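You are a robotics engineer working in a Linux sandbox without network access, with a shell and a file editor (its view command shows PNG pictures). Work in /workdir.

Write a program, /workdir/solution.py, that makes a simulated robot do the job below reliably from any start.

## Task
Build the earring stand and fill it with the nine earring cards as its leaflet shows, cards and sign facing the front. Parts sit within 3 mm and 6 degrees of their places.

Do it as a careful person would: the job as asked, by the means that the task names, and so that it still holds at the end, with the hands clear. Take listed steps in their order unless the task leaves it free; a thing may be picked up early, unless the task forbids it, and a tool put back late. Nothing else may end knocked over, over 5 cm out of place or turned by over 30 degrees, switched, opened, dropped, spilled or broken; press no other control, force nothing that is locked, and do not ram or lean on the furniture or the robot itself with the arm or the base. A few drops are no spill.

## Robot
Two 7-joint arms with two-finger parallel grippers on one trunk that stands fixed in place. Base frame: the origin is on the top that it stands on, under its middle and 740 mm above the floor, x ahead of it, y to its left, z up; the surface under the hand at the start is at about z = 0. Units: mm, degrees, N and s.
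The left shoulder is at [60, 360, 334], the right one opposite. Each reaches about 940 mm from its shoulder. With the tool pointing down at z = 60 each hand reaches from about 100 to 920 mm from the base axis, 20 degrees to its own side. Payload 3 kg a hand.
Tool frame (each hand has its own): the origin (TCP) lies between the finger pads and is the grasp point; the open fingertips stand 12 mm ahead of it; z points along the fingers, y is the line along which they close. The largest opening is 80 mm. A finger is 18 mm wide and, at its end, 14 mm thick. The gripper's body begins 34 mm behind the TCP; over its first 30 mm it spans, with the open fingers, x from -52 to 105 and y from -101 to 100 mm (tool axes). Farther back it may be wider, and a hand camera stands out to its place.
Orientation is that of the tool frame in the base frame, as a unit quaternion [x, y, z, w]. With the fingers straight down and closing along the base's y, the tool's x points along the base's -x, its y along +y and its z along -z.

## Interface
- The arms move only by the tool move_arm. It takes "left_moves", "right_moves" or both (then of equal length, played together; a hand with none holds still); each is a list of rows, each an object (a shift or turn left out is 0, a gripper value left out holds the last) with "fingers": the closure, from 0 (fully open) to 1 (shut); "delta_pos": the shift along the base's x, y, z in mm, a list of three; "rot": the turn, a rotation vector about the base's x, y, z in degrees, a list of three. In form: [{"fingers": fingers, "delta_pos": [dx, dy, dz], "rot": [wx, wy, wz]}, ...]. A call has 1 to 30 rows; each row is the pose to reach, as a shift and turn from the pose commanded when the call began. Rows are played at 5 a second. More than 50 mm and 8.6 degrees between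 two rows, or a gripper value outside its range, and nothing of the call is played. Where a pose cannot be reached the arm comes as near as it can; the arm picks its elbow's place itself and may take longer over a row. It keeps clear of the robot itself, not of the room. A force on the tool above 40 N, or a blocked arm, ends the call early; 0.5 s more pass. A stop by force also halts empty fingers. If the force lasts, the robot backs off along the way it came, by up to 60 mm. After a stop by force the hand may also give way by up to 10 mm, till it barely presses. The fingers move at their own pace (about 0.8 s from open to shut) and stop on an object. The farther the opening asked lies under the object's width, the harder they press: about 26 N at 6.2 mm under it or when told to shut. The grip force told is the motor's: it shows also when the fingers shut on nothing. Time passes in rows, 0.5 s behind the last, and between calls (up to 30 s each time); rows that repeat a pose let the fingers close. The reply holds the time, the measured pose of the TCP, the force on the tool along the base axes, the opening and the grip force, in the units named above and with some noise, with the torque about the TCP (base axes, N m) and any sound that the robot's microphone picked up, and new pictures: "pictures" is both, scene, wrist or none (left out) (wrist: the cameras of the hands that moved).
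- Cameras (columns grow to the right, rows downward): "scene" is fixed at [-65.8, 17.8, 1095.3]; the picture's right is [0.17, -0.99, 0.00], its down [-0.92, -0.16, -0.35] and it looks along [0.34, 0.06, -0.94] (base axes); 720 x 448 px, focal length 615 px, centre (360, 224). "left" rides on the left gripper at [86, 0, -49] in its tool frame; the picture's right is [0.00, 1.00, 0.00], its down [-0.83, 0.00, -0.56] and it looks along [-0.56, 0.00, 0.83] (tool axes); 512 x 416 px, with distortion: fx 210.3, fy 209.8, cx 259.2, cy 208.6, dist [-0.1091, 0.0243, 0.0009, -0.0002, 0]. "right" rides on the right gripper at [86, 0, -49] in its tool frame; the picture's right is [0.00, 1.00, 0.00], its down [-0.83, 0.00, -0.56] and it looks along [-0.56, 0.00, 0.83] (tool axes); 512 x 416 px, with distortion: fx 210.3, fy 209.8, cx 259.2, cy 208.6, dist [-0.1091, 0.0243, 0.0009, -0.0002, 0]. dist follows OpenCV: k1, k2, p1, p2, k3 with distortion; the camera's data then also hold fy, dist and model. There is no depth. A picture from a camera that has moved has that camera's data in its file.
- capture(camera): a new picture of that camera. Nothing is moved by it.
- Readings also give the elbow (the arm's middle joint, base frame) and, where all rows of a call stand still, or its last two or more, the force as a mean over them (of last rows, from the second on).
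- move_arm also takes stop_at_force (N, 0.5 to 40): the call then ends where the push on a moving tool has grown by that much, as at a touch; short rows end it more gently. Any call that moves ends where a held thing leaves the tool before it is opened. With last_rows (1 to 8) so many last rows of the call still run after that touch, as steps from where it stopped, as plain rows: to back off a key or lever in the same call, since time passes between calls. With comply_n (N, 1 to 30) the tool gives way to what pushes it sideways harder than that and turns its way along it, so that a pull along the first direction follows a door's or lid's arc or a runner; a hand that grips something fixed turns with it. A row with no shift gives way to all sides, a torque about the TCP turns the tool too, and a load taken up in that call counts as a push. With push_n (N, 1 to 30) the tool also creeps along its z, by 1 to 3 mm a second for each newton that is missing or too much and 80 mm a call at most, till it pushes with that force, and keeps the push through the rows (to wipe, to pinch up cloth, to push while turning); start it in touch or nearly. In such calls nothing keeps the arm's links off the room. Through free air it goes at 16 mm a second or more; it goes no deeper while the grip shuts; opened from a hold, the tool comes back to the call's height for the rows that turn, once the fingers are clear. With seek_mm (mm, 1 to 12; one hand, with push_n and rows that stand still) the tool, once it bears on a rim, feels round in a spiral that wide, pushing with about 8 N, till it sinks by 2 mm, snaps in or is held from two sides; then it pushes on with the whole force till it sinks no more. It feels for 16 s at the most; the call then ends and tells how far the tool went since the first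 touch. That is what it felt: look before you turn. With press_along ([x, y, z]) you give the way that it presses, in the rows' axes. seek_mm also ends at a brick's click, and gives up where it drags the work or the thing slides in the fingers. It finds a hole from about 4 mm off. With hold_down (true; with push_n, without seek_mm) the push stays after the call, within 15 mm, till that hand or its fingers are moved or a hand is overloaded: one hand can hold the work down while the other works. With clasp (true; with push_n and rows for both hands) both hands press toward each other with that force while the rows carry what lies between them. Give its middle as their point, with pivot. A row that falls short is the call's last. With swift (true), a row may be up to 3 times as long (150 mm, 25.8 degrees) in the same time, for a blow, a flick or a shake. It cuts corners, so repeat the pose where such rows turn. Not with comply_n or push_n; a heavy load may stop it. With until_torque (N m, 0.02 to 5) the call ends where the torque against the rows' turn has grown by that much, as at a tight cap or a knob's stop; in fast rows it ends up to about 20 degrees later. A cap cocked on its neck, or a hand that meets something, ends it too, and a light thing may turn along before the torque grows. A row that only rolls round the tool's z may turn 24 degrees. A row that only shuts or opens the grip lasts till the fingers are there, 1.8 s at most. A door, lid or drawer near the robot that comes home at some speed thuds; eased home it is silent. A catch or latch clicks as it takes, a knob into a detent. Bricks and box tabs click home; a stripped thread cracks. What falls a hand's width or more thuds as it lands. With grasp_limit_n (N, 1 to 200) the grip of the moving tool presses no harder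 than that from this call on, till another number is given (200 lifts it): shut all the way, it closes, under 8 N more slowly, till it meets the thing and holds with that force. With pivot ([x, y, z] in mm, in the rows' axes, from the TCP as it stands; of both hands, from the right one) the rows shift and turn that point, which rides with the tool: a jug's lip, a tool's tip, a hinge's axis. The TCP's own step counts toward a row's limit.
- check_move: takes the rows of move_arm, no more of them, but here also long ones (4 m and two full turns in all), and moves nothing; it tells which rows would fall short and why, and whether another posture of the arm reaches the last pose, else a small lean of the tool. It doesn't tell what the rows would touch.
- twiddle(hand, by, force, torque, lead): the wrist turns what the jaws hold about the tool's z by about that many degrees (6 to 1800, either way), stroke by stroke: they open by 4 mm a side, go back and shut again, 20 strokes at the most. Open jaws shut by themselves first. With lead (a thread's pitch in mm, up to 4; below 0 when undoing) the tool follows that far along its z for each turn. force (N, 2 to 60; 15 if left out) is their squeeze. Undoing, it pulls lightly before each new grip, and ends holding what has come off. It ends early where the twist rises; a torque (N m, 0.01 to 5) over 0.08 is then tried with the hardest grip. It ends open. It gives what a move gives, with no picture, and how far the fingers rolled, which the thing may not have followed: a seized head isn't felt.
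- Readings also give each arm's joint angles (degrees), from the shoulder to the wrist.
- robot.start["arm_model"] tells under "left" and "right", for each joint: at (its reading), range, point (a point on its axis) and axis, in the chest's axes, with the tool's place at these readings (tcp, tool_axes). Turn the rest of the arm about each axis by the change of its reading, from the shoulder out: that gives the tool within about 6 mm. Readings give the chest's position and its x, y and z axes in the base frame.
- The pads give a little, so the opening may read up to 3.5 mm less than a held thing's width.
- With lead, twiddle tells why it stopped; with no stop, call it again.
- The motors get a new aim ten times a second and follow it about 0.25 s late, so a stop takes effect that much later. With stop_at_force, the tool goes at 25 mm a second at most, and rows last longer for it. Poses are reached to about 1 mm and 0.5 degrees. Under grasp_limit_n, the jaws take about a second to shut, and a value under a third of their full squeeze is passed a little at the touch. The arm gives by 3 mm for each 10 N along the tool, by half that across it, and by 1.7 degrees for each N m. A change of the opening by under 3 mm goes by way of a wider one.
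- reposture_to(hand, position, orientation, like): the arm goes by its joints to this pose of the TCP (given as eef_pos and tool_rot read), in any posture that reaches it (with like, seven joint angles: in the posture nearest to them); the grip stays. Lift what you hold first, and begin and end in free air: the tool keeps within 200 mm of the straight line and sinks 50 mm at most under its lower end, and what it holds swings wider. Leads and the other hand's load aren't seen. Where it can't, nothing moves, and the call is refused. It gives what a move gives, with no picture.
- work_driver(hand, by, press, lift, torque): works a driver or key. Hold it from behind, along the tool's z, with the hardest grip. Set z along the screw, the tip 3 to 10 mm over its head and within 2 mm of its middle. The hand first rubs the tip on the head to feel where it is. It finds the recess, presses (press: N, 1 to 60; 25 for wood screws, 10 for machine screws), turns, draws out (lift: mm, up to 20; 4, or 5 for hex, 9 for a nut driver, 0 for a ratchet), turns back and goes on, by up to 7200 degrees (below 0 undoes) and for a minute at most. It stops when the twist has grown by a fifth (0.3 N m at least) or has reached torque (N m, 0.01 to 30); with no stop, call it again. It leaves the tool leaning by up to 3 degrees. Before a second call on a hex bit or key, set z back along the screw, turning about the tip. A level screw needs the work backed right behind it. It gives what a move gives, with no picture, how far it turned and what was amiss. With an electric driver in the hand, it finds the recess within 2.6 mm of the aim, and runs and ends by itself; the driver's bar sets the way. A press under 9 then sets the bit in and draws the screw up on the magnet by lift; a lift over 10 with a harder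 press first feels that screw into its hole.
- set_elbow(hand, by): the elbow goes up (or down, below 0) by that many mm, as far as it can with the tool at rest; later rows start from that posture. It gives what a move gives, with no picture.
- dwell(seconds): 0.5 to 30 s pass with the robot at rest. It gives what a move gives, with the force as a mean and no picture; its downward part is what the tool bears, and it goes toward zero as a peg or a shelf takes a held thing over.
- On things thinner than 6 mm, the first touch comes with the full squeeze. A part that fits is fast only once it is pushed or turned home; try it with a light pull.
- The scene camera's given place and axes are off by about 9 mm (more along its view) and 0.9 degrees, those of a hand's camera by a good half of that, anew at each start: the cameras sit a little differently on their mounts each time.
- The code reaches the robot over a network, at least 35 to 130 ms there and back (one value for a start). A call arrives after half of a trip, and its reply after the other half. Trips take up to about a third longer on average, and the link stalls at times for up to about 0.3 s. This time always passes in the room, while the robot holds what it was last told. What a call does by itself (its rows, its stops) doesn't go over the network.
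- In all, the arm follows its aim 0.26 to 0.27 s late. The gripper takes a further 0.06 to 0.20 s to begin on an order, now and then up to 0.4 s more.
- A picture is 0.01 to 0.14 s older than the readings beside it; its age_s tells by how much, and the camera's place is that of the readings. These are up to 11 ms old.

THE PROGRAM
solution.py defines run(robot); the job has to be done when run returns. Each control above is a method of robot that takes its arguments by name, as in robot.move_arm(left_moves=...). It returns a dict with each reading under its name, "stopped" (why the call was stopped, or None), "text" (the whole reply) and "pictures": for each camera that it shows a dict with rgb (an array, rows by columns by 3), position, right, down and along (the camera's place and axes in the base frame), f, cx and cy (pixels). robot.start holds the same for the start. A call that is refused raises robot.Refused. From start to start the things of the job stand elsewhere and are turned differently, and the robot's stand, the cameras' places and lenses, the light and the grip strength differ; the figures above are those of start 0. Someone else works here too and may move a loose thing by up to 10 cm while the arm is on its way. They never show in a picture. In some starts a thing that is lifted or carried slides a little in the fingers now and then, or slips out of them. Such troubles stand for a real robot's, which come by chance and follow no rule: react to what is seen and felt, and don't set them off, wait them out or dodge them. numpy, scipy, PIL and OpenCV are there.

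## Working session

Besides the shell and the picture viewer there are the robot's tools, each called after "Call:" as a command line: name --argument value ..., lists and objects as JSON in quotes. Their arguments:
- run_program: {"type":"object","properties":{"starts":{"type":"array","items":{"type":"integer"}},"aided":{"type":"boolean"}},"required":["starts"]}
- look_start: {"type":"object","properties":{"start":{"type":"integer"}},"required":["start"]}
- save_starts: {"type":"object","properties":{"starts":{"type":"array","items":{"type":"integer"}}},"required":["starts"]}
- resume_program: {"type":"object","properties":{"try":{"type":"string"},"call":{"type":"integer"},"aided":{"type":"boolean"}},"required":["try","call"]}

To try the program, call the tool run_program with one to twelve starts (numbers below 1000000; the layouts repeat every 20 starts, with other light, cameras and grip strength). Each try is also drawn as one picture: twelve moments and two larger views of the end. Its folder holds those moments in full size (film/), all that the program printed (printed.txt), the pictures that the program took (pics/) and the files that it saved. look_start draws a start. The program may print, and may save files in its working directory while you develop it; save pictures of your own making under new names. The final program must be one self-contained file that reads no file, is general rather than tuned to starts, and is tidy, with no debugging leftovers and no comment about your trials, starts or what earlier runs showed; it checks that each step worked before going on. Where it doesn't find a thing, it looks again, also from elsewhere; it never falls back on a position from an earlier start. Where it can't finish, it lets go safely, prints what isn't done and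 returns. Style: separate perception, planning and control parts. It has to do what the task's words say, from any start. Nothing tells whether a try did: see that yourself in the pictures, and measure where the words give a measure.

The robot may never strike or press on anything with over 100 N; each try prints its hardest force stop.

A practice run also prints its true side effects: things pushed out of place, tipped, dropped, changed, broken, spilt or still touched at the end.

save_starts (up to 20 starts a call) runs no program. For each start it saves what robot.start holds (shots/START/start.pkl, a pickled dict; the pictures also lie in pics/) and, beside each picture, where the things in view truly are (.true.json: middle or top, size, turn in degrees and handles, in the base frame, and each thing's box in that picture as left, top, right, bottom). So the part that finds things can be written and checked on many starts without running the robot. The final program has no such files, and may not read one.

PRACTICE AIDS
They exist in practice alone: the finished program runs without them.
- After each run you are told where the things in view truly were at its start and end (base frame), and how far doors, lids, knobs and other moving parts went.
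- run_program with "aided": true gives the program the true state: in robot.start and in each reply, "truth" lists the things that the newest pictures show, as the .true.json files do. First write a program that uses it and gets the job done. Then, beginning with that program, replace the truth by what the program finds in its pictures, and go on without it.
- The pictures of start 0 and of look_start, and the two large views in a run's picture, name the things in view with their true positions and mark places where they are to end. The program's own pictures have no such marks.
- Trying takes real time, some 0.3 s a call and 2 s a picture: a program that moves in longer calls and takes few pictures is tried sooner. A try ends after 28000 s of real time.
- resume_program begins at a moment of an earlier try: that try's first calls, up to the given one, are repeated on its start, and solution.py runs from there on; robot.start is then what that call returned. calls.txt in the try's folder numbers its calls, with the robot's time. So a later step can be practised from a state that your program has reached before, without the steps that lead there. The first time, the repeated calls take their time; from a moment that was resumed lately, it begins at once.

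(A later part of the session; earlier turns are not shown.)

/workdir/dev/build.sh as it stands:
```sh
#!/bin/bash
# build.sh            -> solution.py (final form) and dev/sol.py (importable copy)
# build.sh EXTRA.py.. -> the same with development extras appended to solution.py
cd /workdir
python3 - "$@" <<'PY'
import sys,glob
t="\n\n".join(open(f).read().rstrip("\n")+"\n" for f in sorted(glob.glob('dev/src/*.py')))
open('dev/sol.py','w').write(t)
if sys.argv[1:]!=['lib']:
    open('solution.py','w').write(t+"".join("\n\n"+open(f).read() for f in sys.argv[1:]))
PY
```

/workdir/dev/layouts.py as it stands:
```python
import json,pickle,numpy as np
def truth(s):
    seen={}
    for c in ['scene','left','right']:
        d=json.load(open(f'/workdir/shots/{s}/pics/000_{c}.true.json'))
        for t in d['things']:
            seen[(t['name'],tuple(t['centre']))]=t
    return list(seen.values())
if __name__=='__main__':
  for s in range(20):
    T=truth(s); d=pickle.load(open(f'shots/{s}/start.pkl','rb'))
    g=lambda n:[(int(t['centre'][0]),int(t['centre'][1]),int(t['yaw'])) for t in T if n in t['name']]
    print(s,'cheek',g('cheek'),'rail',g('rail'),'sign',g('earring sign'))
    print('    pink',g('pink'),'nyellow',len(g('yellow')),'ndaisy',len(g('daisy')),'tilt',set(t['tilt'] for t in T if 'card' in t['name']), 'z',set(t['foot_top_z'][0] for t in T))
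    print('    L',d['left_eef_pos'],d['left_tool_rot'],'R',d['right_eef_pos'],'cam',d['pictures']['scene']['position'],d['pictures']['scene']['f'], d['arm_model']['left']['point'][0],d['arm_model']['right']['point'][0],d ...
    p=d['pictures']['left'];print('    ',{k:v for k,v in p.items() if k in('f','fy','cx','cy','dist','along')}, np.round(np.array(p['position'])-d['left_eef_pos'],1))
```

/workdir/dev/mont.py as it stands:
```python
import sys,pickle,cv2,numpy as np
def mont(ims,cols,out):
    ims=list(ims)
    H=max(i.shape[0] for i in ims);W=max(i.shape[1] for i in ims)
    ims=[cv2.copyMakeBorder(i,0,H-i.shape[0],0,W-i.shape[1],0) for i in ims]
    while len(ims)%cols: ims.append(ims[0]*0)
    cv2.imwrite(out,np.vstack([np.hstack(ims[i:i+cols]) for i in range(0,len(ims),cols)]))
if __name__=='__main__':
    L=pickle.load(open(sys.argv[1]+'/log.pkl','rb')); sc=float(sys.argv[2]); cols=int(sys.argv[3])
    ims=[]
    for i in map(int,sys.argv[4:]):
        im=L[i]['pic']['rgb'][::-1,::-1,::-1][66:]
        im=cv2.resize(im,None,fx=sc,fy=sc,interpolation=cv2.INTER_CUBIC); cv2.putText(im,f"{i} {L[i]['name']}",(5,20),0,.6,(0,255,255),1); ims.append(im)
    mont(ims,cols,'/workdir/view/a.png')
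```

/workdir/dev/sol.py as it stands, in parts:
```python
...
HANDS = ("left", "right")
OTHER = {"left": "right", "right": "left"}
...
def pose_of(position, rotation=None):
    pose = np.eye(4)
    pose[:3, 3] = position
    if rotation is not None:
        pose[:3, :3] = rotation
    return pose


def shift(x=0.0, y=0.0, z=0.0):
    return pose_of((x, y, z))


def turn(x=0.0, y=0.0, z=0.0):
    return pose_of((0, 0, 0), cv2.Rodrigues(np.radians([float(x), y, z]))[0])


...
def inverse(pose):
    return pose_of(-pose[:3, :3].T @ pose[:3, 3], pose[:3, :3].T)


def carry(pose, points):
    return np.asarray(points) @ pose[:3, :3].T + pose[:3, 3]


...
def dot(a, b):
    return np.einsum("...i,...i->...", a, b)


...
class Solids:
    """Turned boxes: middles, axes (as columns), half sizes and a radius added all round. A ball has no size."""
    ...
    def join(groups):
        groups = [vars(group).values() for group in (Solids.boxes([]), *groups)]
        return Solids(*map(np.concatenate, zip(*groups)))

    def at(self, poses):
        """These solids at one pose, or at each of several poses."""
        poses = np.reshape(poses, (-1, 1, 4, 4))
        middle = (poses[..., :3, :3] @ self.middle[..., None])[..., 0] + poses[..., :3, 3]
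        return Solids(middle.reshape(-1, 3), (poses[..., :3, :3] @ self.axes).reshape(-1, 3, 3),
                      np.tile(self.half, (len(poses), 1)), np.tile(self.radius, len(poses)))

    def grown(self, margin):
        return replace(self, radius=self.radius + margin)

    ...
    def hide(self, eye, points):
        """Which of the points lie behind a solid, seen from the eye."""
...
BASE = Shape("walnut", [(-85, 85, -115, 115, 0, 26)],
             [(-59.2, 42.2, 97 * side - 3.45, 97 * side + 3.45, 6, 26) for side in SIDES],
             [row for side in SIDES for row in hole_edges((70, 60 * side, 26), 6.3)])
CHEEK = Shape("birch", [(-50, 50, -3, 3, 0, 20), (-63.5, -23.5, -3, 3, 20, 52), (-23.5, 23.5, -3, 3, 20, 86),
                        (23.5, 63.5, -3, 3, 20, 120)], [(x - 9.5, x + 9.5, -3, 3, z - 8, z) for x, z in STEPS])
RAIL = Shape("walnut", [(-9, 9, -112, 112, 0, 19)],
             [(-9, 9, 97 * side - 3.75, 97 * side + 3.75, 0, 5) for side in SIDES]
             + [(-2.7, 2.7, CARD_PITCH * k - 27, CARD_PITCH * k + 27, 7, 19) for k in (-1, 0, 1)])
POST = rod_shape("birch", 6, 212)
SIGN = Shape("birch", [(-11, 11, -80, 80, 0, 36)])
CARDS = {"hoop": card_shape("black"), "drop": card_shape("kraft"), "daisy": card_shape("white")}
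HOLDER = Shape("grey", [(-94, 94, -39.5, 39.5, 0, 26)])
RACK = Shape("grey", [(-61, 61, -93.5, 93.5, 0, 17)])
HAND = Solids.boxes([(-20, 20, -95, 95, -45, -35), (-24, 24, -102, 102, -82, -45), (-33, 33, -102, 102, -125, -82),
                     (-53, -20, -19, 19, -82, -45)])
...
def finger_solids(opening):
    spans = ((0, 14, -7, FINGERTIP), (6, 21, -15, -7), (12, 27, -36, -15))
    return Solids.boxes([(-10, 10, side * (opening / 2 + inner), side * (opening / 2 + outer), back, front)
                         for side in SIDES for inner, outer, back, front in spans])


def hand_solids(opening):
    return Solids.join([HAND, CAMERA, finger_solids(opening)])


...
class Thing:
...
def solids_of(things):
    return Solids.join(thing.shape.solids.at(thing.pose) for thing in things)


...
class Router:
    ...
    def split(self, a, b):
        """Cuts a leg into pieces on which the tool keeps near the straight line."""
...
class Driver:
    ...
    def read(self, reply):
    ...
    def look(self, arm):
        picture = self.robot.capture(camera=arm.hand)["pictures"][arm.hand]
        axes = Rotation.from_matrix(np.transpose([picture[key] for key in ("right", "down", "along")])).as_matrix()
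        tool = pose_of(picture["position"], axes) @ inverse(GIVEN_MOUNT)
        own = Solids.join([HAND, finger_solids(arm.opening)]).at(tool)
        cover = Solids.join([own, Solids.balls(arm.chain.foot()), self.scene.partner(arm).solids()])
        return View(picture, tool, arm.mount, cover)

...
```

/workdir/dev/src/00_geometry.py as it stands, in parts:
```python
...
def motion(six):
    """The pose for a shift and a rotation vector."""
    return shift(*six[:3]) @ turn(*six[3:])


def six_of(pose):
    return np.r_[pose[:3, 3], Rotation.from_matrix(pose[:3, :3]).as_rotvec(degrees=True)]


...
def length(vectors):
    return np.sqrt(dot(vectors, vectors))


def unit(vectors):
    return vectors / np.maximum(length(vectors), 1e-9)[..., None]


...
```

View /workdir/view/a.png

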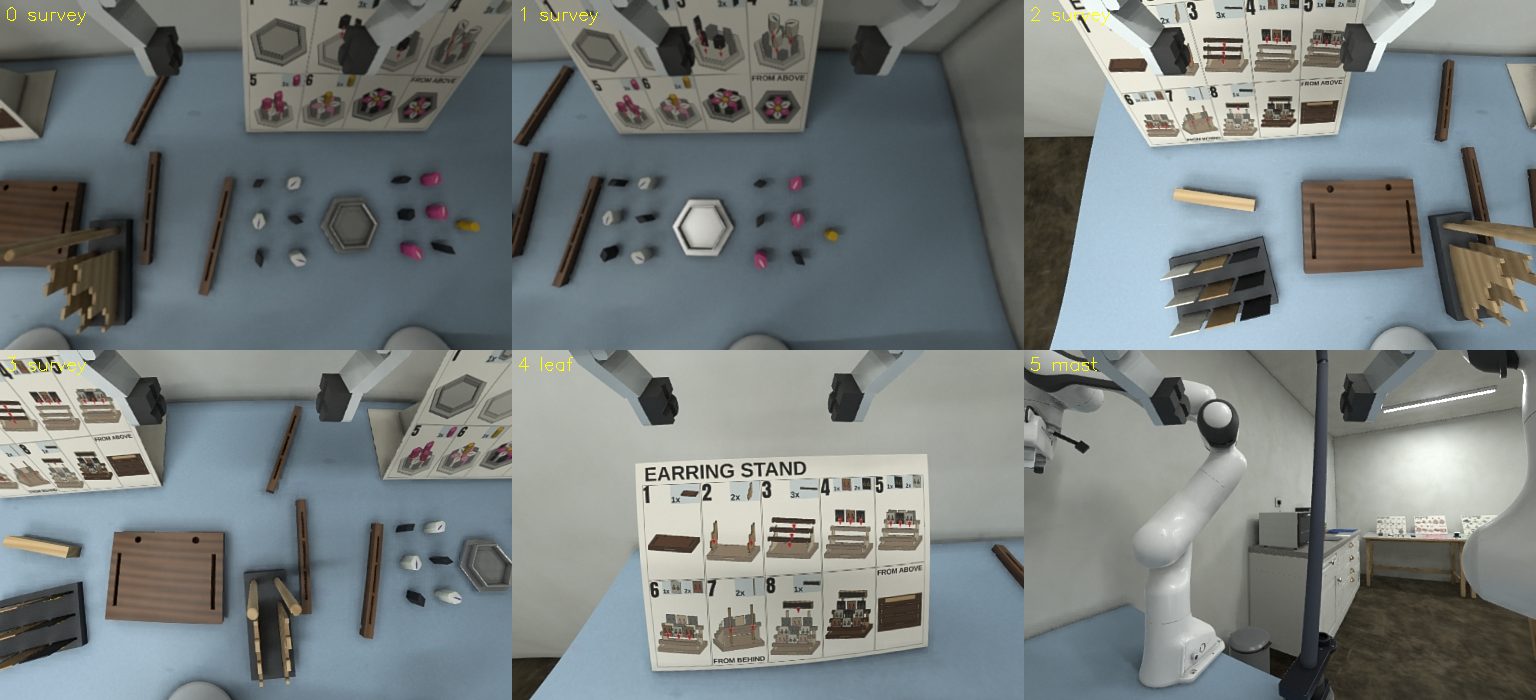

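```bash
cd /workdir; cat > dev/src/20_views.py <<'EOF'
# ======================================================================================================
# Perception
# ======================================================================================================

GIVEN_MOUNT = shift(86, 0, -49.3) @ turn(z=90) @ turn(x=-34.23)

# A tone is a colour told against the table's, in logarithms: lightness, warmth, greenness. Means and spreads:
TO_TONE = np.array([[1 / 3, 1 / 3, 1 / 3], [1, 0, -1], [-0.5, 1, -0.5]], np.float32)
MATERIALS = {
    "table": ((-0.05, 0.0, 0.0), (0.35, 0.10, 0.05)),
    "walnut": ((-0.80, 0.80, -0.10), (0.45, 0.22, 0.07)),
    "birch": ((-0.20, 0.95, 0.03), (0.40, 0.25, 0.07)),
    "grey": ((-0.90, 0.30, -0.02), (0.35, 0.14, 0.06)),
    "black": ((-1.45, 0.35, -0.02), (0.45, 0.18, 0.08)),
    "kraft": ((-0.65, 1.00, 0.03), (0.45, 0.25, 0.08)),
    "white": ((-0.05, 0.42, 0.00), (0.45, 0.14, 0.06)),
}


def likeness(tones, material):
    """Near 1 where a tone may be that material's, near 0 where not."""
    mean, spread = np.float32(MATERIALS[material])
    off = (tones - mean) / spread
    return 1 / (1 + (dot(off, off) / 2.5) ** 3)


@dataclass(eq=False)
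class View:
    """A picture of a hand camera. All views of one camera share its mount, which is refined in place;
    `slack` takes up what is left of this view's pose error, and `cover` is the robot as it stood."""
    picture: dict
    tool: np.ndarray
    mount: np.ndarray
    cover: Solids
    slack: np.ndarray = field(default_factory=shift)

    def __post_init__(self):
        logs = np.log(self.picture["rgb"][::4, ::4].reshape(-1, 3) + np.float32(10))
        blueness = logs[:, 2] - logs[:, 0]
        self.table_colour = np.median(logs[blueness > np.percentile(blueness, 97) - 0.07], axis=0)

    @property
    def pose(self):
        return self.tool @ self.mount @ self.slack

    def pixels(self, points):
        """Where the points show; far outside the picture if they lie outside the lens's field."""
        lens = self.picture
        local = carry(inverse(self.pose).astype(points.dtype), points)
        depth = np.maximum(local[..., 2], 1e-3)
        x, y = np.clip(local[..., 0] / depth, -3, 3), np.clip(local[..., 1] / depth, -3, 3)
        k1, k2, p1, p2, k3 = map(float, lens["dist"])
        r = x * x + y * y
        gain = 1 + r * (k1 + r * (k2 + r * k3))
        u = (x * gain + 2 * p1 * x * y + p2 * (r + 2 * x * x)) * lens["f"] + lens["cx"] - 0.5
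        v = (y * gain + 2 * p2 * x * y + p1 * (r + 2 * y * y)) * lens["fy"] + lens["cy"] - 0.5
        return np.stack([np.where(r < 4, u, -999), v], -1)

    def frames(self, pixels, border=6):
        rows, columns = self.picture["rgb"].shape[:2]
        return np.all((pixels > border) & (pixels < (columns - 1 - border, rows - 1 - border)), axis=-1)

    def shows(self, points, cover):
        """Which points lie in the picture and are hidden neither by the robot nor by the cover."""
        shown = self.frames(self.pixels(points))
        shown[shown] = ~Solids.join([self.cover.grown(2.5), cover]).hide(self.pose[:3, 3], points[shown])
        return shown

    def colours(self, pixels, method=cv2.INTER_LINEAR):
        if not pixels.size:
            return np.zeros(pixels.shape[:-1] + (3,), np.float32)
        grid = pixels.reshape(len(pixels), -1, 2).astype(np.float32)
        colours = cv2.remap(self.picture["rgb"].astype(np.float32), grid, None, method, borderMode=cv2.BORDER_REPLICATE)
        return np.maximum(colours, 0).reshape(pixels.shape[:-1] + (3,))

    def tones(self, points):
        return (np.log(self.colours(self.pixels(points)) + 10) - self.table_colour) @ TO_TONE.T
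EOF
python3 - <<'EOF'
s=open('/workdir/dev/src/40_control.py').read()
s=s.replace('tool = pose_of(picture["position"], axes) @ inverse(GIVEN_MOUNT)','tool = pose_of(arm.tool[:3, 3], axes @ GIVEN_MOUNT[:3, :3].T)')
open('/workdir/dev/src/40_control.py','w').write(s)
EOF
cat > dev/dlib.py <<'EOF'
import os; os.environ['OMP_NUM_THREADS']=os.environ['OPENBLAS_NUM_THREADS']='1'
import sys,pickle,json,time,glob
sys.path.insert(0,'/workdir/dev')
import sol
from sol import *
from mont import mont
from layouts import truth
np.set_printoptions(suppress=True,precision=2,linewidth=200)
def true_things(T):
    out=[]
    for t in T:
        n=t['name']; yaw=t['yaw']+90
        if 'cheek' in n: sh=CHEEK
        elif 'post' in n: sh=POST
        elif 'rail' in n: sh=RAIL
        elif 'earring sign' in n: sh=SIGN
        elif 'earring card' in n: sh=CARDS[[k for k in CARDS if k in n][0]]
        elif 'stand base' in n: sh=BASE
        elif 'parts block' in n: sh=HOLDER
        elif 'card block' in n: sh=RACK
        else: continue
        out.append(Thing(n,sh,shift(*t['centre'])@turn(z=yaw)@turn(y=-t['tilt'] if 'earring card' in n else 0)@shift(*-sh.middle)))
    return out
def views_of(run):
    L=pickle.load(open(f'/workdir/runs/{run}/log.pkl','rb')); M={h:GIVEN_MOUNT.copy() for h in HANDS}; V=[]
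    for e in L:
        p=e['pic'];h=e['hand']
        ax=Rotation.from_matrix(np.transpose([p[k] for k in('right','down','along')])).as_matrix()
        if 'read' in e:
            r=e['read'];o=OTHER[h]
            tool=pose_of(r[h+'_eef_pos'],ax@GIVEN_MOUNT[:3,:3].T); ot=pose_of(r[o+'_eef_pos'],Rotation.from_quat(r[o+'_tool_rot']).as_matrix())
            cover=Solids.join([Solids.join([HAND,finger_solids(r[h+'_width'])]).at(tool),hand_solids(r[o+'_width']).at(ot)])
        else: tool=pose_of(e['eef'][:3,3],ax@GIVEN_MOUNT[:3,:3].T); cover=Solids(**e['cover'])
        V.append(View(p,tool,M[h],cover)); V[-1].hand=h; V[-1].name=e['name']
    return V,M
EOF
dev/build.sh lib; cat > /tmp/t.py <<'EOF'
from dlib import *
import collections
S=collections.defaultdict(list)
for s in range(40):
    d=pickle.load(open(f'/workdir/shots/{s}/start.pkl','rb')); T=true_things(truth(s))
    for h in HANDS:
        tool=pose_of(d[h+'_eef_pos'],Rotation.from_quat(d[h+'_tool_rot']).as_matrix())
        v=View(d['pictures'][h],tool,GIVEN_MOUNT,Solids.join([HAND,finger_solids(80)]).at(tool).grown(5))
        S['tablecol'].append(np.r_[np.exp(v.table_colour[1])-10,(TO_TONE@v.table_colour)[1:]])
        for t in T:
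            p=carry(t.pose,t.shape.inner); ok=v.shows(p,solids_of([o for o in T if o is not t]))
            if ok.sum()>20:
                tn=v.tones(p[ok]); tn=tn[tn[:,1]>.2]
                if len(tn)>15: S[t.shape.material].append(np.median(tn,0))
for k,a in S.items(): print(k,len(a),*np.percentile(a,[3,25,50,75,97],axis=0).T)
for run,s,idx in(('010_start2',2,range(4)),('006_start0',0,(0,3,9,10,11,13,17,27))):
    V,M=views_of(run); T=true_things(truth(s))
    for i in idx:
        v=V[i];S=collections.defaultdict(list)
        for t in T:
            p=carry(t.pose,t.shape.inner); ok=v.shows(p,solids_of([o for o in T if o is not t]))
            tn=v.tones(p[ok]); S[t.shape.material]+=list(tn[tn[:,1]>.2])
        print(run,i,*[f'{k} {np.median(a,0)}' for k,a in S.items() if len(a)>20])
EOF
cd dev; python3 /tmp/t.py 2>&1 || PYTHONPATH=/workdir/dev python3 /tmp/t.py
```

```text
Traceback (most recent call last):
  File "/tmp/t.py", line 1, in <module>
    from dlib import *
ModuleNotFoundError: No module named 'dlib'Traceback (most recent call last):
  File "/tmp/t.py", line 1, in <module>
    from dlib import *
  File "/workdir/dev/dlib.py", line 4, in <module>
    import sol
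  File "/workdir/dev/sol.py", line 10, in <module>
    import cv2
ModuleNotFoundError: No module named 'cv2'
```

```bash
cd /workdir; cat > dev/py <<'EOF'
#!/bin/bash
export PYTHONPATH=$PYTHONPATH:/workdir/dev OMP_NUM_THREADS=1 OPENBLAS_NUM_THREADS=1
exec python3 "$@"
EOF
chmod +x dev/py; dev/py /tmp/t.py
```

```text
tablecol 80 [ 86.48 105.5  114.5  123.25 167.09] [-0.38 -0.3  -0.25 -0.21 -0.16] [-0.01  0.01  0.02  0.03  0.04]
birch 130 [-0.79 -0.46 -0.31 -0.08  0.11] [0.4  0.54 0.6  0.63 0.8 ] [0.   0.02 0.03 0.04 0.05]
white 33 [-1.05 -0.59 -0.32 -0.2  -0.08] [0.24 0.26 0.28 0.3  0.31] [-0.02 -0.    0.    0.01  0.01]
kraft 31 [-1.42 -1.04 -0.82 -0.66 -0.48] [0.46 0.56 0.64 0.69 0.75] [-0.03  0.    0.02  0.03  0.04]
walnut 96 [-1.1  -0.81 -0.68 -0.54 -0.38] [0.46 0.56 0.61 0.66 0.72] [-0.04 -0.04 -0.03 -0.03 -0.01]
black 15 [-1.73 -1.68 -1.49 -1.41 -1.07] [0.22 0.26 0.29 0.41 0.69] [-0.03 -0.01 -0.    0.01  0.11]
010_start2 0 birch [-0.46  0.58  0.04] walnut [-0.63  0.57 -0.03]
010_start2 1 walnut [-0.69  0.6  -0.04]
010_start2 2 birch [-0.39  0.6   0.04] walnut [-1.    0.63 -0.03] kraft [-0.83  0.63  0.03] white [-0.5   0.27  0.01]
010_start2 3 birch [-0.26  0.6   0.02] walnut [-0.77  0.67 -0.03] kraft [-0.81  0.58  0.  ] black [-1.53  0.23 -0.01]
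006_start0 0 birch [-0.2   0.68  0.04] walnut [-0.98  0.69 -0.03] kraft [-0.97  0.52 -0.  ] white [-0.68  0.4   0.01] black [-1.65  0.25 -0.  ]
006_start0 3 kraft [-1.13  0.76  0.01] black [-1.77  0.27 -0.02]
006_start0 9 birch [-0.01  0.63  0.03] kraft [-1.24  0.66  0.  ] white [-0.6   0.32 -0.01] black [-1.65  0.26 -0.01]
006_start0 10 birch [-0.01  0.64  0.04] kraft [-1.08  0.69  0.02] white [-0.65  0.32  0.  ] black [-1.61  0.3   0.01]
006_start0 11 birch [-0.06  0.64  0.04] kraft [-0.97  0.69  0.01] white [-0.51  0.31 -0.01] black [-1.66  0.25 -0.02]
006_start0 13 birch [-0.11  0.67  0.04] kraft [-0.82  0.75  0.03] white [-0.37  0.31  0.  ] black [-1.94  0.25 -0.02]
006_start0 17 birch [-0.45  0.67  0.03] walnut [-0.88  0.67 -0.03]
006_start0 27 birch [-0.34  0.62  0.03] walnut [-0.79  0.67 -0.03] kraft [-0.81  0.23 -0.03] black [-0.85  0.29 -0.02]
```

```bash
cd /workdir; python3 - <<'EOF'
import re
s=open('/workdir/dev/src/20_views.py').read()
a=s.index('    "table": (('); b=s.index('}\n\n\ndef likeness')
s=s[:a]+'''    "table": ((-0.12, 0.02, 0.0), (0.30, 0.07, 0.035)),
    "walnut": ((-0.90, 0.61, -0.035), (0.40, 0.14, 0.030)),
    "birch": ((-0.35, 0.62, 0.035), (0.38, 0.14, 0.030)),
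    "grey": ((-1.05, 0.22, -0.01), (0.32, 0.09, 0.035)),
    "black": ((-1.65, 0.25, -0.01), (0.32, 0.12, 0.050)),
    "kraft": ((-0.85, 0.66, 0.025), (0.42, 0.15, 0.035)),
    "white": ((-0.30, 0.29, 0.0), (0.40, 0.08, 0.030)),
'''+s[b:]
open('/workdir/dev/src/20_views.py','w').write(s)
EOF
cat > dev/src/21_fit.py <<'EOF'
class Outline:
    """The points of a thing's edges that a view shows. On a rim the thing ends; `out` points away from it."""

    def __init__(self, thing, view, things):
        edges, eye = thing.shape.edges, carry(inverse(thing.pose), view.pose[:3, 3])
        rays = unit(eye - edges.point)
        facing = dot(edges.normals, rays[:, None])
        breadths = np.abs(facing) * edges.widths
        rim = (facing.max(1) > 0) & (facing.min(1) <= 0)
        crease = ((facing.min(1) > 0) & (dot(edges.normals[:, 0], edges.normals[:, 1]) < 0.5)
                  & (breadths.min(1) * view.picture["f"] > 3 * length(eye - edges.point)))
        keep = np.flatnonzero(rim | crease)
        keep = keep[~thing.shape.core.hide(eye, edges.point[keep] + 0.05 * edges.normals[keep].sum(1))]
        cover = solids_of(other for other in things if other is not thing).grown(1.5)
        keep = keep[view.shows(carry(thing.pose, edges.point[keep]), cover)]
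        out = unit(np.cross(edges.along[keep], rays[keep]))
        out *= np.where(dot(out, edges.normals[keep].sum(1)) < 0, -1, 1)[:, None]
        self.thing, self.view = thing, view
        self.rim, self.breadth = rim[keep], breadths[keep].sum(1)
        self.local = edges.point[keep], edges.along[keep], out
        self.update()

    def update(self):
        """Follows a small change of the thing's or the view's pose."""
        point, along, out = self.local
        rotation = self.thing.pose[:3, :3]
        self.point, self.out = carry(self.thing.pose, point), out @ rotation.T
        self.pixel, ahead, outside = self.view.pixels(self.point + 0.1 * np.array([0 * out, along @ rotation.T, self.out]))
        self.tangent = unit(ahead - self.pixel)
        across = outside - self.pixel
        across -= self.tangent * dot(across, self.tangent)[:, None]
        self.normal, self.scale = unit(across), np.maximum(length(across) / 0.1, 0.05)

    def measure(self, reach):
        """Looks up to `reach` pixels to both sides for the picture's edge: its place and how much it counts."""
        steps = np.arange(-reach - 1.5, reach + 1.6, 0.5)
        lines = self.pixel[:, None] + self.normal[:, None] * steps[:, None]
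        strips = lines[:, None] + np.array([-1.0, 0, 1])[:, None, None] * self.tangent[:, None, None]
        profile = self.view.colours(strips, cv2.INTER_CUBIC).mean(1)
        slope, steps = length(profile[:, 3:] - profile[:, :-3]), steps[2:-3] + 0.25
        before, here, after = slope[:, :-2], slope[:, 1:-1], slope[:, 2:]
        peaks = np.sqrt(here) * (here >= before) * (here > after) * np.exp(-0.5 * (steps / reach) ** 2)
        best = np.arange(len(peaks)), peaks.argmax(1)
        bend = np.maximum(2 * here[best] - before[best] - after[best], 1e-3)
        offset = steps[best[1]] + np.clip(0.25 * (after[best] - before[best]) / bend, -0.25, 0.25)
        self.found = self.pixel + self.normal * offset[:, None]
        self.worth = (peaks[best] > 0) * np.clip((here[best] - 4) / 12, 0, 1)

    def misses(self):
        return dot(self.found - self.pixel, self.normal)

    def slopes(self, frame):
        """How many pixels each point goes outward for a mm or a degree of motion in the frame."""
        push = self.out * self.scale[:, None]
        return np.c_[push @ frame[:3, :3], np.radians(np.cross(self.point - frame[:3, 3], push) @ frame[:3, :3])]


class Freedom:
    """Things that may shift and turn together, in the axes of a frame and by about the given spread."""

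    def __init__(self, things, frame, spread):
        self.things, self.frame, self.spread = things, frame, np.maximum(spread, 1e-3)
        self.origins = [inverse(frame) @ thing.pose for thing in things]
        self.six = np.zeros(6)
        self.covariance = np.diag(self.spread ** 2)

    def set(self, six):
        self.six = six
        for thing, origin in zip(self.things, self.origins):
            thing.pose = self.frame @ motion(six) @ origin

    def doubt(self):
        """The standard deviation of the worst known corner."""
        arms = np.concatenate([carry(origin, t.shape.corners) for t, origin in zip(self.things, self.origins)])
        slopes = [np.c_[np.eye(3), np.radians(np.cross(np.eye(3), arm).T)] for arm in arms]
        return np.sqrt(max(np.trace(slope @ self.covariance @ slope.T) for slope in slopes))


def search(freedom, views, things, trials=500):
    """Moves the free things to where their rims part their own colour from another one, trying many poses."""
    random = np.random.default_rng(0)
    best = freedom.six[None]
    for narrowing, pixels in ((1.2, 5.0), (0.5, 3.5), (0.2, 2.5), (0.08, 1.7)):
        noise = random.normal(0, freedom.spread, (trials, 6))
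        single = np.eye(6)[random.choice(6, trials // 3, p=freedom.spread / freedom.spread.sum())]
        noise *= np.r_[np.zeros((len(best), 6)), 1.2 * single, np.full((trials, 6), narrowing)][:trials]
        sixes = np.resize(best, (trials, 6)) + noise
        turns = freedom.frame[:3, :3] @ Rotation.from_rotvec(sixes[:, 3:], degrees=True).as_matrix()
        shifts = carry(freedom.frame, sixes[:, :3])
        to_frame = inverse(freedom.frame @ motion(freedom.six))
        outlines = [Outline(thing, view, things) for thing in freedom.things for view in views]
        stride = sum(line.rim.sum() for line in outlines) // 160 + 1
        scores = [np.zeros((trials, 1))]
        for line in outlines:
            rim = np.flatnonzero(line.rim)[::stride]
            far = pixels / line.scale[rim]
            offsets = np.array([-np.minimum(far, line.breadth[rim] / 2), far])
            probes = carry(to_frame, line.point[rim] + offsets[..., None] * line.out[rim]).reshape(-1, 3)
            tones = line.view.tones((probes @ turns.transpose(0, 2, 1) + shifts[:, None]).astype(np.float32))
            inside, outside = np.split(tones, 2, axis=1)
            contrast = np.minimum(length((inside - outside) * np.float32((2.0, 3.5, 6.0))), 1)
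            scores.append((0.15 + 0.85 * likeness(inside, line.thing.shape.material)) * (0.25 + 0.75 * contrast))
        score = np.concatenate(scores, axis=1).mean(1) - 0.002 * np.sum((sixes / freedom.spread) ** 2, axis=1)
        best = sixes[np.argsort(-score)[:6]]
        freedom.set(best[0])


VIEW_SPREAD = np.array([0.4, 0.4, 0.4, 0.08, 0.08, 0.08])
MOUNT_SPREAD = np.array([6.0, 6.0, 6.0, 0.5, 0.5, 0.5])


def refine(freedoms, views, things, anchors=(), reaches=(3.0, 2.0, 1.5), mounts=()):
    """Fits the free things, the views' slack and the given mounts to the edges in the pictures.
    The anchors stay where they are and so tie the views down."""
    owners = {thing: k for k, freedom in enumerate(freedoms) for thing in freedom.things}
    spreads = np.concatenate([f.spread for f in freedoms] + [VIEW_SPREAD] * len(views) + [MOUNT_SPREAD] * len(mounts))
    for reach in reaches:
        outlines = [Outline(thing, view, things) for thing in (*owners, *anchors) for view in views]
        outlines = [line for line in outlines if len(line.point)]
        for line in outlines:
            line.measure(reach)
        for tolerance in (reach / 2, reach / 3, reach / 4):
            state = np.concatenate([f.six for f in freedoms] + [six_of(view.slack) for view in views]
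                                   + [six_of(inverse(GIVEN_MOUNT) @ mount) for mount in mounts])
            matrix, vector = np.diag(spreads ** -2), -state / spreads ** 2
            for line in outlines:
                line.update()
                camera = -line.slopes(line.view.pose)
                blocks = {len(freedoms) + views.index(line.view): camera}
                blocks.update({len(freedoms) + len(views) + k: camera
                               for k, mount in enumerate(mounts) if mount is line.view.mount})
                if line.thing in owners:
                    freedom = freedoms[owners[line.thing]]
                    blocks[owners[line.thing]] = line.slopes(freedom.frame @ shift(*freedom.six[:3]))
                columns = (6 * np.array(list(blocks))[:, None] + np.arange(6)).ravel()
                slopes, misses = np.hstack(list(blocks.values())), line.misses()
                weighted = slopes.T * line.worth / (1 + (misses / tolerance) ** 2)
                matrix[np.ix_(columns, columns)] += weighted @ slopes
                vector[columns] += weighted @ misses
            covariance = np.linalg.inv(matrix)
            steps = iter((covariance @ vector).reshape(-1, 6))
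            for k, freedom in enumerate(freedoms):
                freedom.set(freedom.six + next(steps))
                freedom.covariance = covariance[6 * k:6 * k + 6, 6 * k:6 * k + 6]
            for view in views:
                view.slack = view.slack @ motion(next(steps))
            for mount in mounts:
                mount[:] = mount @ motion(next(steps))


def agreement(subjects, views, things):
    """From 0 to 1: how well the pictures bear out the subjects' edges and colours."""
    edges, colours = [np.zeros(5)], [np.zeros(2)]
    for thing, view in itertools.product(subjects, views):
        line = Outline(thing, view, things)
        line.measure(2.0)
        edges.append((np.minimum(2 * line.worth, 1) * (np.abs(line.misses()) < 1.2))[line.rim])
        inner = carry(thing.pose, thing.shape.inner)
        inner = inner[view.shows(inner, solids_of(other for other in things if other is not thing))]
        colours.append(likeness(view.tones(inner), thing.shape.material))
    return min(np.concatenate(edges).mean(), 1.3 * np.concatenate(colours).mean())
EOF
cat >> dev/dlib.py <<'EOF'
def draw(view,subjects,things,sc=2,crop=True,pad=25,label=''):
    im=cv2.resize(np.clip(view.picture['rgb'][...,::-1]*(150/np.exp(view.table_colour[1])),0,255).astype('u1'),None,fx=sc,fy=sc,interpolation=cv2.INTER_CUBIC); P=[]
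    for t in subjects:
        l=Outline(t,view,things)
        if not len(l.point): continue
        l.measure(2.); m=l.misses(); P+=list(l.pixel)
        for p,w,e in zip(l.pixel,l.worth,m):
            c=(0,255,0) if w>.3 and abs(e)<.7 else (0,255,255) if w>.3 and abs(e)<1.3 else (0,0,255)
            q=np.round((p+.5)*sc-.5).astype(int); im[q[1],q[0]]=c
            if sc>=2: im[q[1]:q[1]+2,q[0]:q[0]+2]=c
    if crop and P:
        lo=np.maximum((np.min(P,0)-pad)*sc,0).astype(int);hi=((np.max(P,0)+pad)*sc).astype(int); im=im[lo[1]:hi[1],lo[0]:hi[0]]
    if view.pose[2,1]>0: im=im[::-1,::-1]
    im=im.copy(); cv2.putText(im,label,(3,14),0,.5,(0,255,255),1)
    return im
FLAT=lambda a,b:(a,a,0,0,0,b)
EOF
dev/build.sh lib; cat > /tmp/t.py <<'EOF'
from dlib import *
V,M=views_of('006_start0'); T=true_things(truth(0))
T=[t for t in T if t.shape not in(RACK,HOLDER,BASE)]
base=Thing('base',BASE,shift(330,80)); holder=Thing('holder',HOLDER,shift(307,-117)@turn(z=5)); rack=Thing('rack',RACK,shift(283,311)@turn(z=3))
T+=[base,holder,rack]; print(len(T))
W=[V[i] for i in (0,1,2,3,4,5,6,7,8,16,17,27,28,29)]
t0=time.time()
for v in W:
    b=Thing('b',BASE,base.pose); f=Freedom([b],b.pose,(8,8,8,0,0,1)); O=[t for t in T if t is not base]
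    search(f,[v],O); refine([f],[v],O); print(f.six,round(agreement([b],[v],O),2))
    v.slack=v.slack@inverse(v.pose)@base.pose@inverse(b.pose)@v.pose
print(time.time()-t0)
f=Freedom([base],base.pose,FLAT(20,5)); refine([f],W,T,mounts=list(M.values())); print(time.time()-t0)
print(f.six,[six_of(inverse(GIVEN_MOUNT)@m) for m in M.values()])
for v in W:
    l=Outline(base,v,T);l.measure(2);print(six_of(v.slack),len(l.point),round(1.48*np.median(abs(l.misses()[l.worth>.5])),2),round(np.median(l.misses()[(l.worth>.5)&l.rim]),2),round(agreement([base],[v],T),2))
mont([draw(V[i],T,T,1.5,False) for i in (0,9,17,27)],2,'/workdir/view/a.png')
EOF
dev/py /tmp/t.py
```

```text
19
[ 1.86  1.99 -0.52 -0.    0.   -0.09] 0.97
[ 2.44  2.43 -0.35 -0.    0.   -0.14] 0.96
[ 2.1  -2.02 -0.17  0.    0.   -0.15] 0.97
[ 2.12 -2.19 -0.28 -0.   -0.   -0.13] 0.95
[-1.68 -2.56 -0.14  0.    0.   -0.2 ] 0.95
[  0.31 -13.16  -2.62   0.    -0.    -0.23] 0.35
[ 2.21  1.73  1.03 -0.    0.   -0.17] 0.96
[ 1.75  2.19  0.22 -0.   -0.   -0.12] 0.97
[-1.21  2.72  0.08 -0.   -0.   -0.17] 0.97
[  0.79 -16.16  -0.89   0.     0.    -0.11] 0.58
[ 2.82 -0.91  1.25 -0.    0.   -0.26] 0.94
[ -6.98   3.68 -10.04   0.     0.     0.03] 0.83
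[ -4.3    7.53 -11.76  -0.     0.    -0.16] 0.54
[-3.31 -5.06 -9.63 -0.   -0.    0.16] 0.92
0.8871760368347168
1.0191543102264404
[-0.13 -0.05 -0.   -0.    0.   -0.15] [array([-2.93, -2.  , -0.39,  0.04,  0.17,  0.03]), array([-3.88, -2.83, -7.33, -1.15,  0.15,  0.47])]
[-0.02  0.09 -0.08 -0.02  0.    0.01] 216 0.24 0.01 0.97
[-0.12 -0.23 -0.02  0.03 -0.02 -0.  ] 209 0.22 0.05 0.96
[ 0.06  0.1   0.2  -0.02  0.02 -0.02] 209 0.3 0.04 0.97
[ 0.07 -0.   -0.07  0.02  0.   -0.  ] 126 0.37 -0.18 0.95
[ 0.07  0.16 -0.09 -0.03  0.02 -0.  ] 198 0.2 -0.01 0.96
[ 0.04 -0.45 -0.5   0.01  0.02  0.01] 260 0.5 -0.18 0.87
[ 0.06  0.   -0.22 -0.02  0.01  0.  ] 252 0.25 -0.05 0.96
[ 0.13  0.17  0.11 -0.01  0.02  0.02] 229 0.36 0.02 0.97
[-0.03  0.19  0.07 -0.03  0.01 -0.01] 224 0.23 0.01 0.97
[-0.09 -0.31  0.3   0.14 -0.05  0.01] 202 1.28 -0.16 0.77
[-0.18  0.27  0.29 -0.05 -0.03 -0.01] 113 0.28 0.08 0.94
[-0.19  0.26 -0.09 -0.05 -0.03  0.03] 222 0.28 -0.17 0.89
[ 0.02 -0.5   0.15  0.1   0.01 -0.  ] 111 0.69 0.35 0.72
[ 0.15  0.23 -0.1  -0.08  0.03 -0.02] 78 0.37 -0.13 0.93
```

View /workdir/view/a.png

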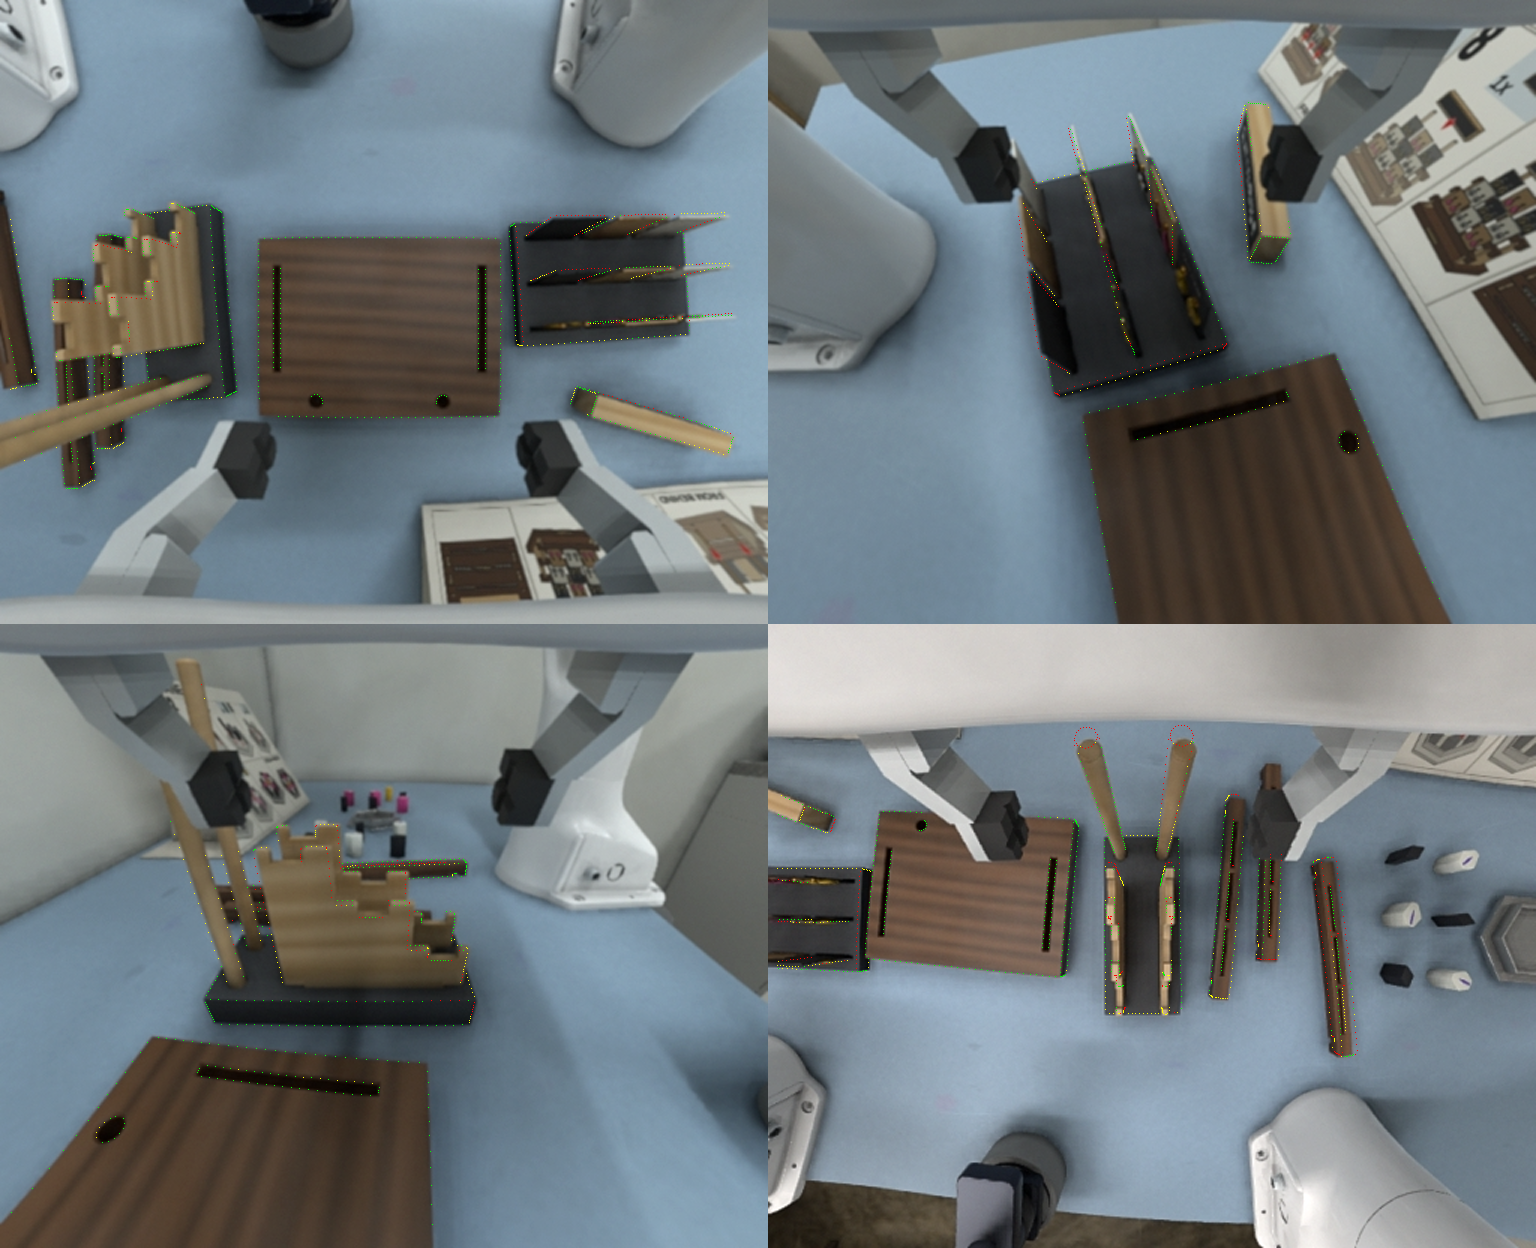

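```bash
cd /workdir; cat > /tmp/t2.py <<'EOF'
from dlib import *
import collections
V,M=views_of('006_start0'); T=true_things(truth(0))
T=[t for t in T if t.shape not in(RACK,HOLDER,BASE)]
base=Thing('base',BASE,shift(329.9,80)@turn(z=-.15)); holder=Thing('holder',HOLDER,shift(307,-117)@turn(z=5)); rack=Thing('rack',RACK,shift(283,311)@turn(z=3))
T+=[base,holder,rack]
M['left'][:]=GIVEN_MOUNT@motion([-2.93,-2,-.39,.04,.17,.03])
S=collections.defaultdict(list)
for v in V[:19]:
    for t in T:
        l=Outline(t,v,T); k=l.rim&(l.breadth*l.scale>8)
        S[t.shape.material]+=list(v.tones((l.point-l.out*(3.5/l.scale)[:,None])[k]))
        if t.shape in(BASE,HOLDER,SIGN):
            k&=l.point[:,2]<1
            S['table']+=list(v.tones((l.point+l.out*(3.5/l.scale)[:,None])[k]))
for k,a in S.items():
    a=np.array(a);print(k)
    for lo in np.arange(-2.4,.6,.4):
        b=a[(a[:,0]>lo)&(a[:,0]<lo+.4)]
        if len(b)>10: print('  ',round(lo+.2,1),len(b),*np.percentile(b[:,1:],[10,50,90],axis=0).T)
EOF
dev/py /tmp/t2.py
```

```text
birch
   -1.8 21 [0.22 0.26 0.32] [-0.05 -0.01  0.02]
   -1.4 61 [0.17 0.22 0.39] [-0.03 -0.01  0.01]
   -1.0 309 [0.19 0.41 0.57] [-0.01  0.01  0.04]
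   -0.6 386 [0.21 0.59 0.76] [-0.01  0.03  0.05]
   -0.2 757 [0.58 0.65 0.73] [0.02 0.04 0.05]
   0.2 313 [0.61 0.64 0.68] [0.03 0.04 0.05]
walnut
   -1.8 62 [0.3  0.37 0.46] [-0.07 -0.05 -0.01]
   -1.4 203 [0.28 0.44 0.61] [-0.06 -0.04 -0.02]
   -1.0 1034 [0.53 0.66 0.73] [-0.05 -0.03 -0.01]
   -0.6 1369 [0.53 0.68 0.76] [-0.04 -0.03 -0.02]
table
   -1.8 19 [0.11 0.25 0.41] [-0.07 -0.03  0.01]
   -1.0 62 [0.   0.02 0.08] [-0.02 -0.    0.01]
   -0.6 343 [0.   0.02 0.05] [-0.01 -0.    0.01]
   -0.2 504 [-0.01  0.01  0.02] [-0.01 -0.    0.  ]
kraft
   -1.8 27 [0.56 0.66 0.72] [-0.07 -0.01  0.05]
   -1.4 140 [0.51 0.7  0.79] [-0.15  0.01  0.05]
   -1.0 302 [0.51 0.75 0.79] [-0.    0.03  0.05]
   -0.6 350 [0.54 0.73 0.78] [0.01 0.04 0.05]
   -0.2 126 [0.52 0.63 0.72] [0.01 0.02 0.04]
white
   -1.0 21 [0.33 0.36 0.37] [-0.02 -0.    0.01]
   -0.6 116 [0.23 0.32 0.36] [-0.01  0.    0.01]
   -0.2 163 [0.27 0.3  0.33] [-0.    0.01  0.01]
   0.2 257 [0.07 0.28 0.3 ] [-0.01 -0.    0.  ]
black
   -2.2 66 [0.18 0.22 0.34] [-0.06 -0.02  0.02]
   -1.8 465 [0.16 0.25 0.37] [-0.05 -0.01  0.02]
   -1.4 344 [0.11 0.21 0.31] [-0.04 -0.01  0.01]
   -1.0 141 [0.07 0.19 0.23] [-0.03 -0.02  0.  ]
   -0.6 16 [0.01 0.05 0.66] [-0.01 -0.    0.15]
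grey
   -1.8 133 [0.06 0.11 0.17] [-0.05 -0.03 -0.01]
   -1.4 346 [0.1  0.16 0.21] [-0.04 -0.02  0.  ]
   -1.0 669 [0.12 0.18 0.22] [-0.03 -0.02 -0.  ]
   -0.6 426 [0.15 0.18 0.28] [-0.03 -0.02 -0.  ]
```

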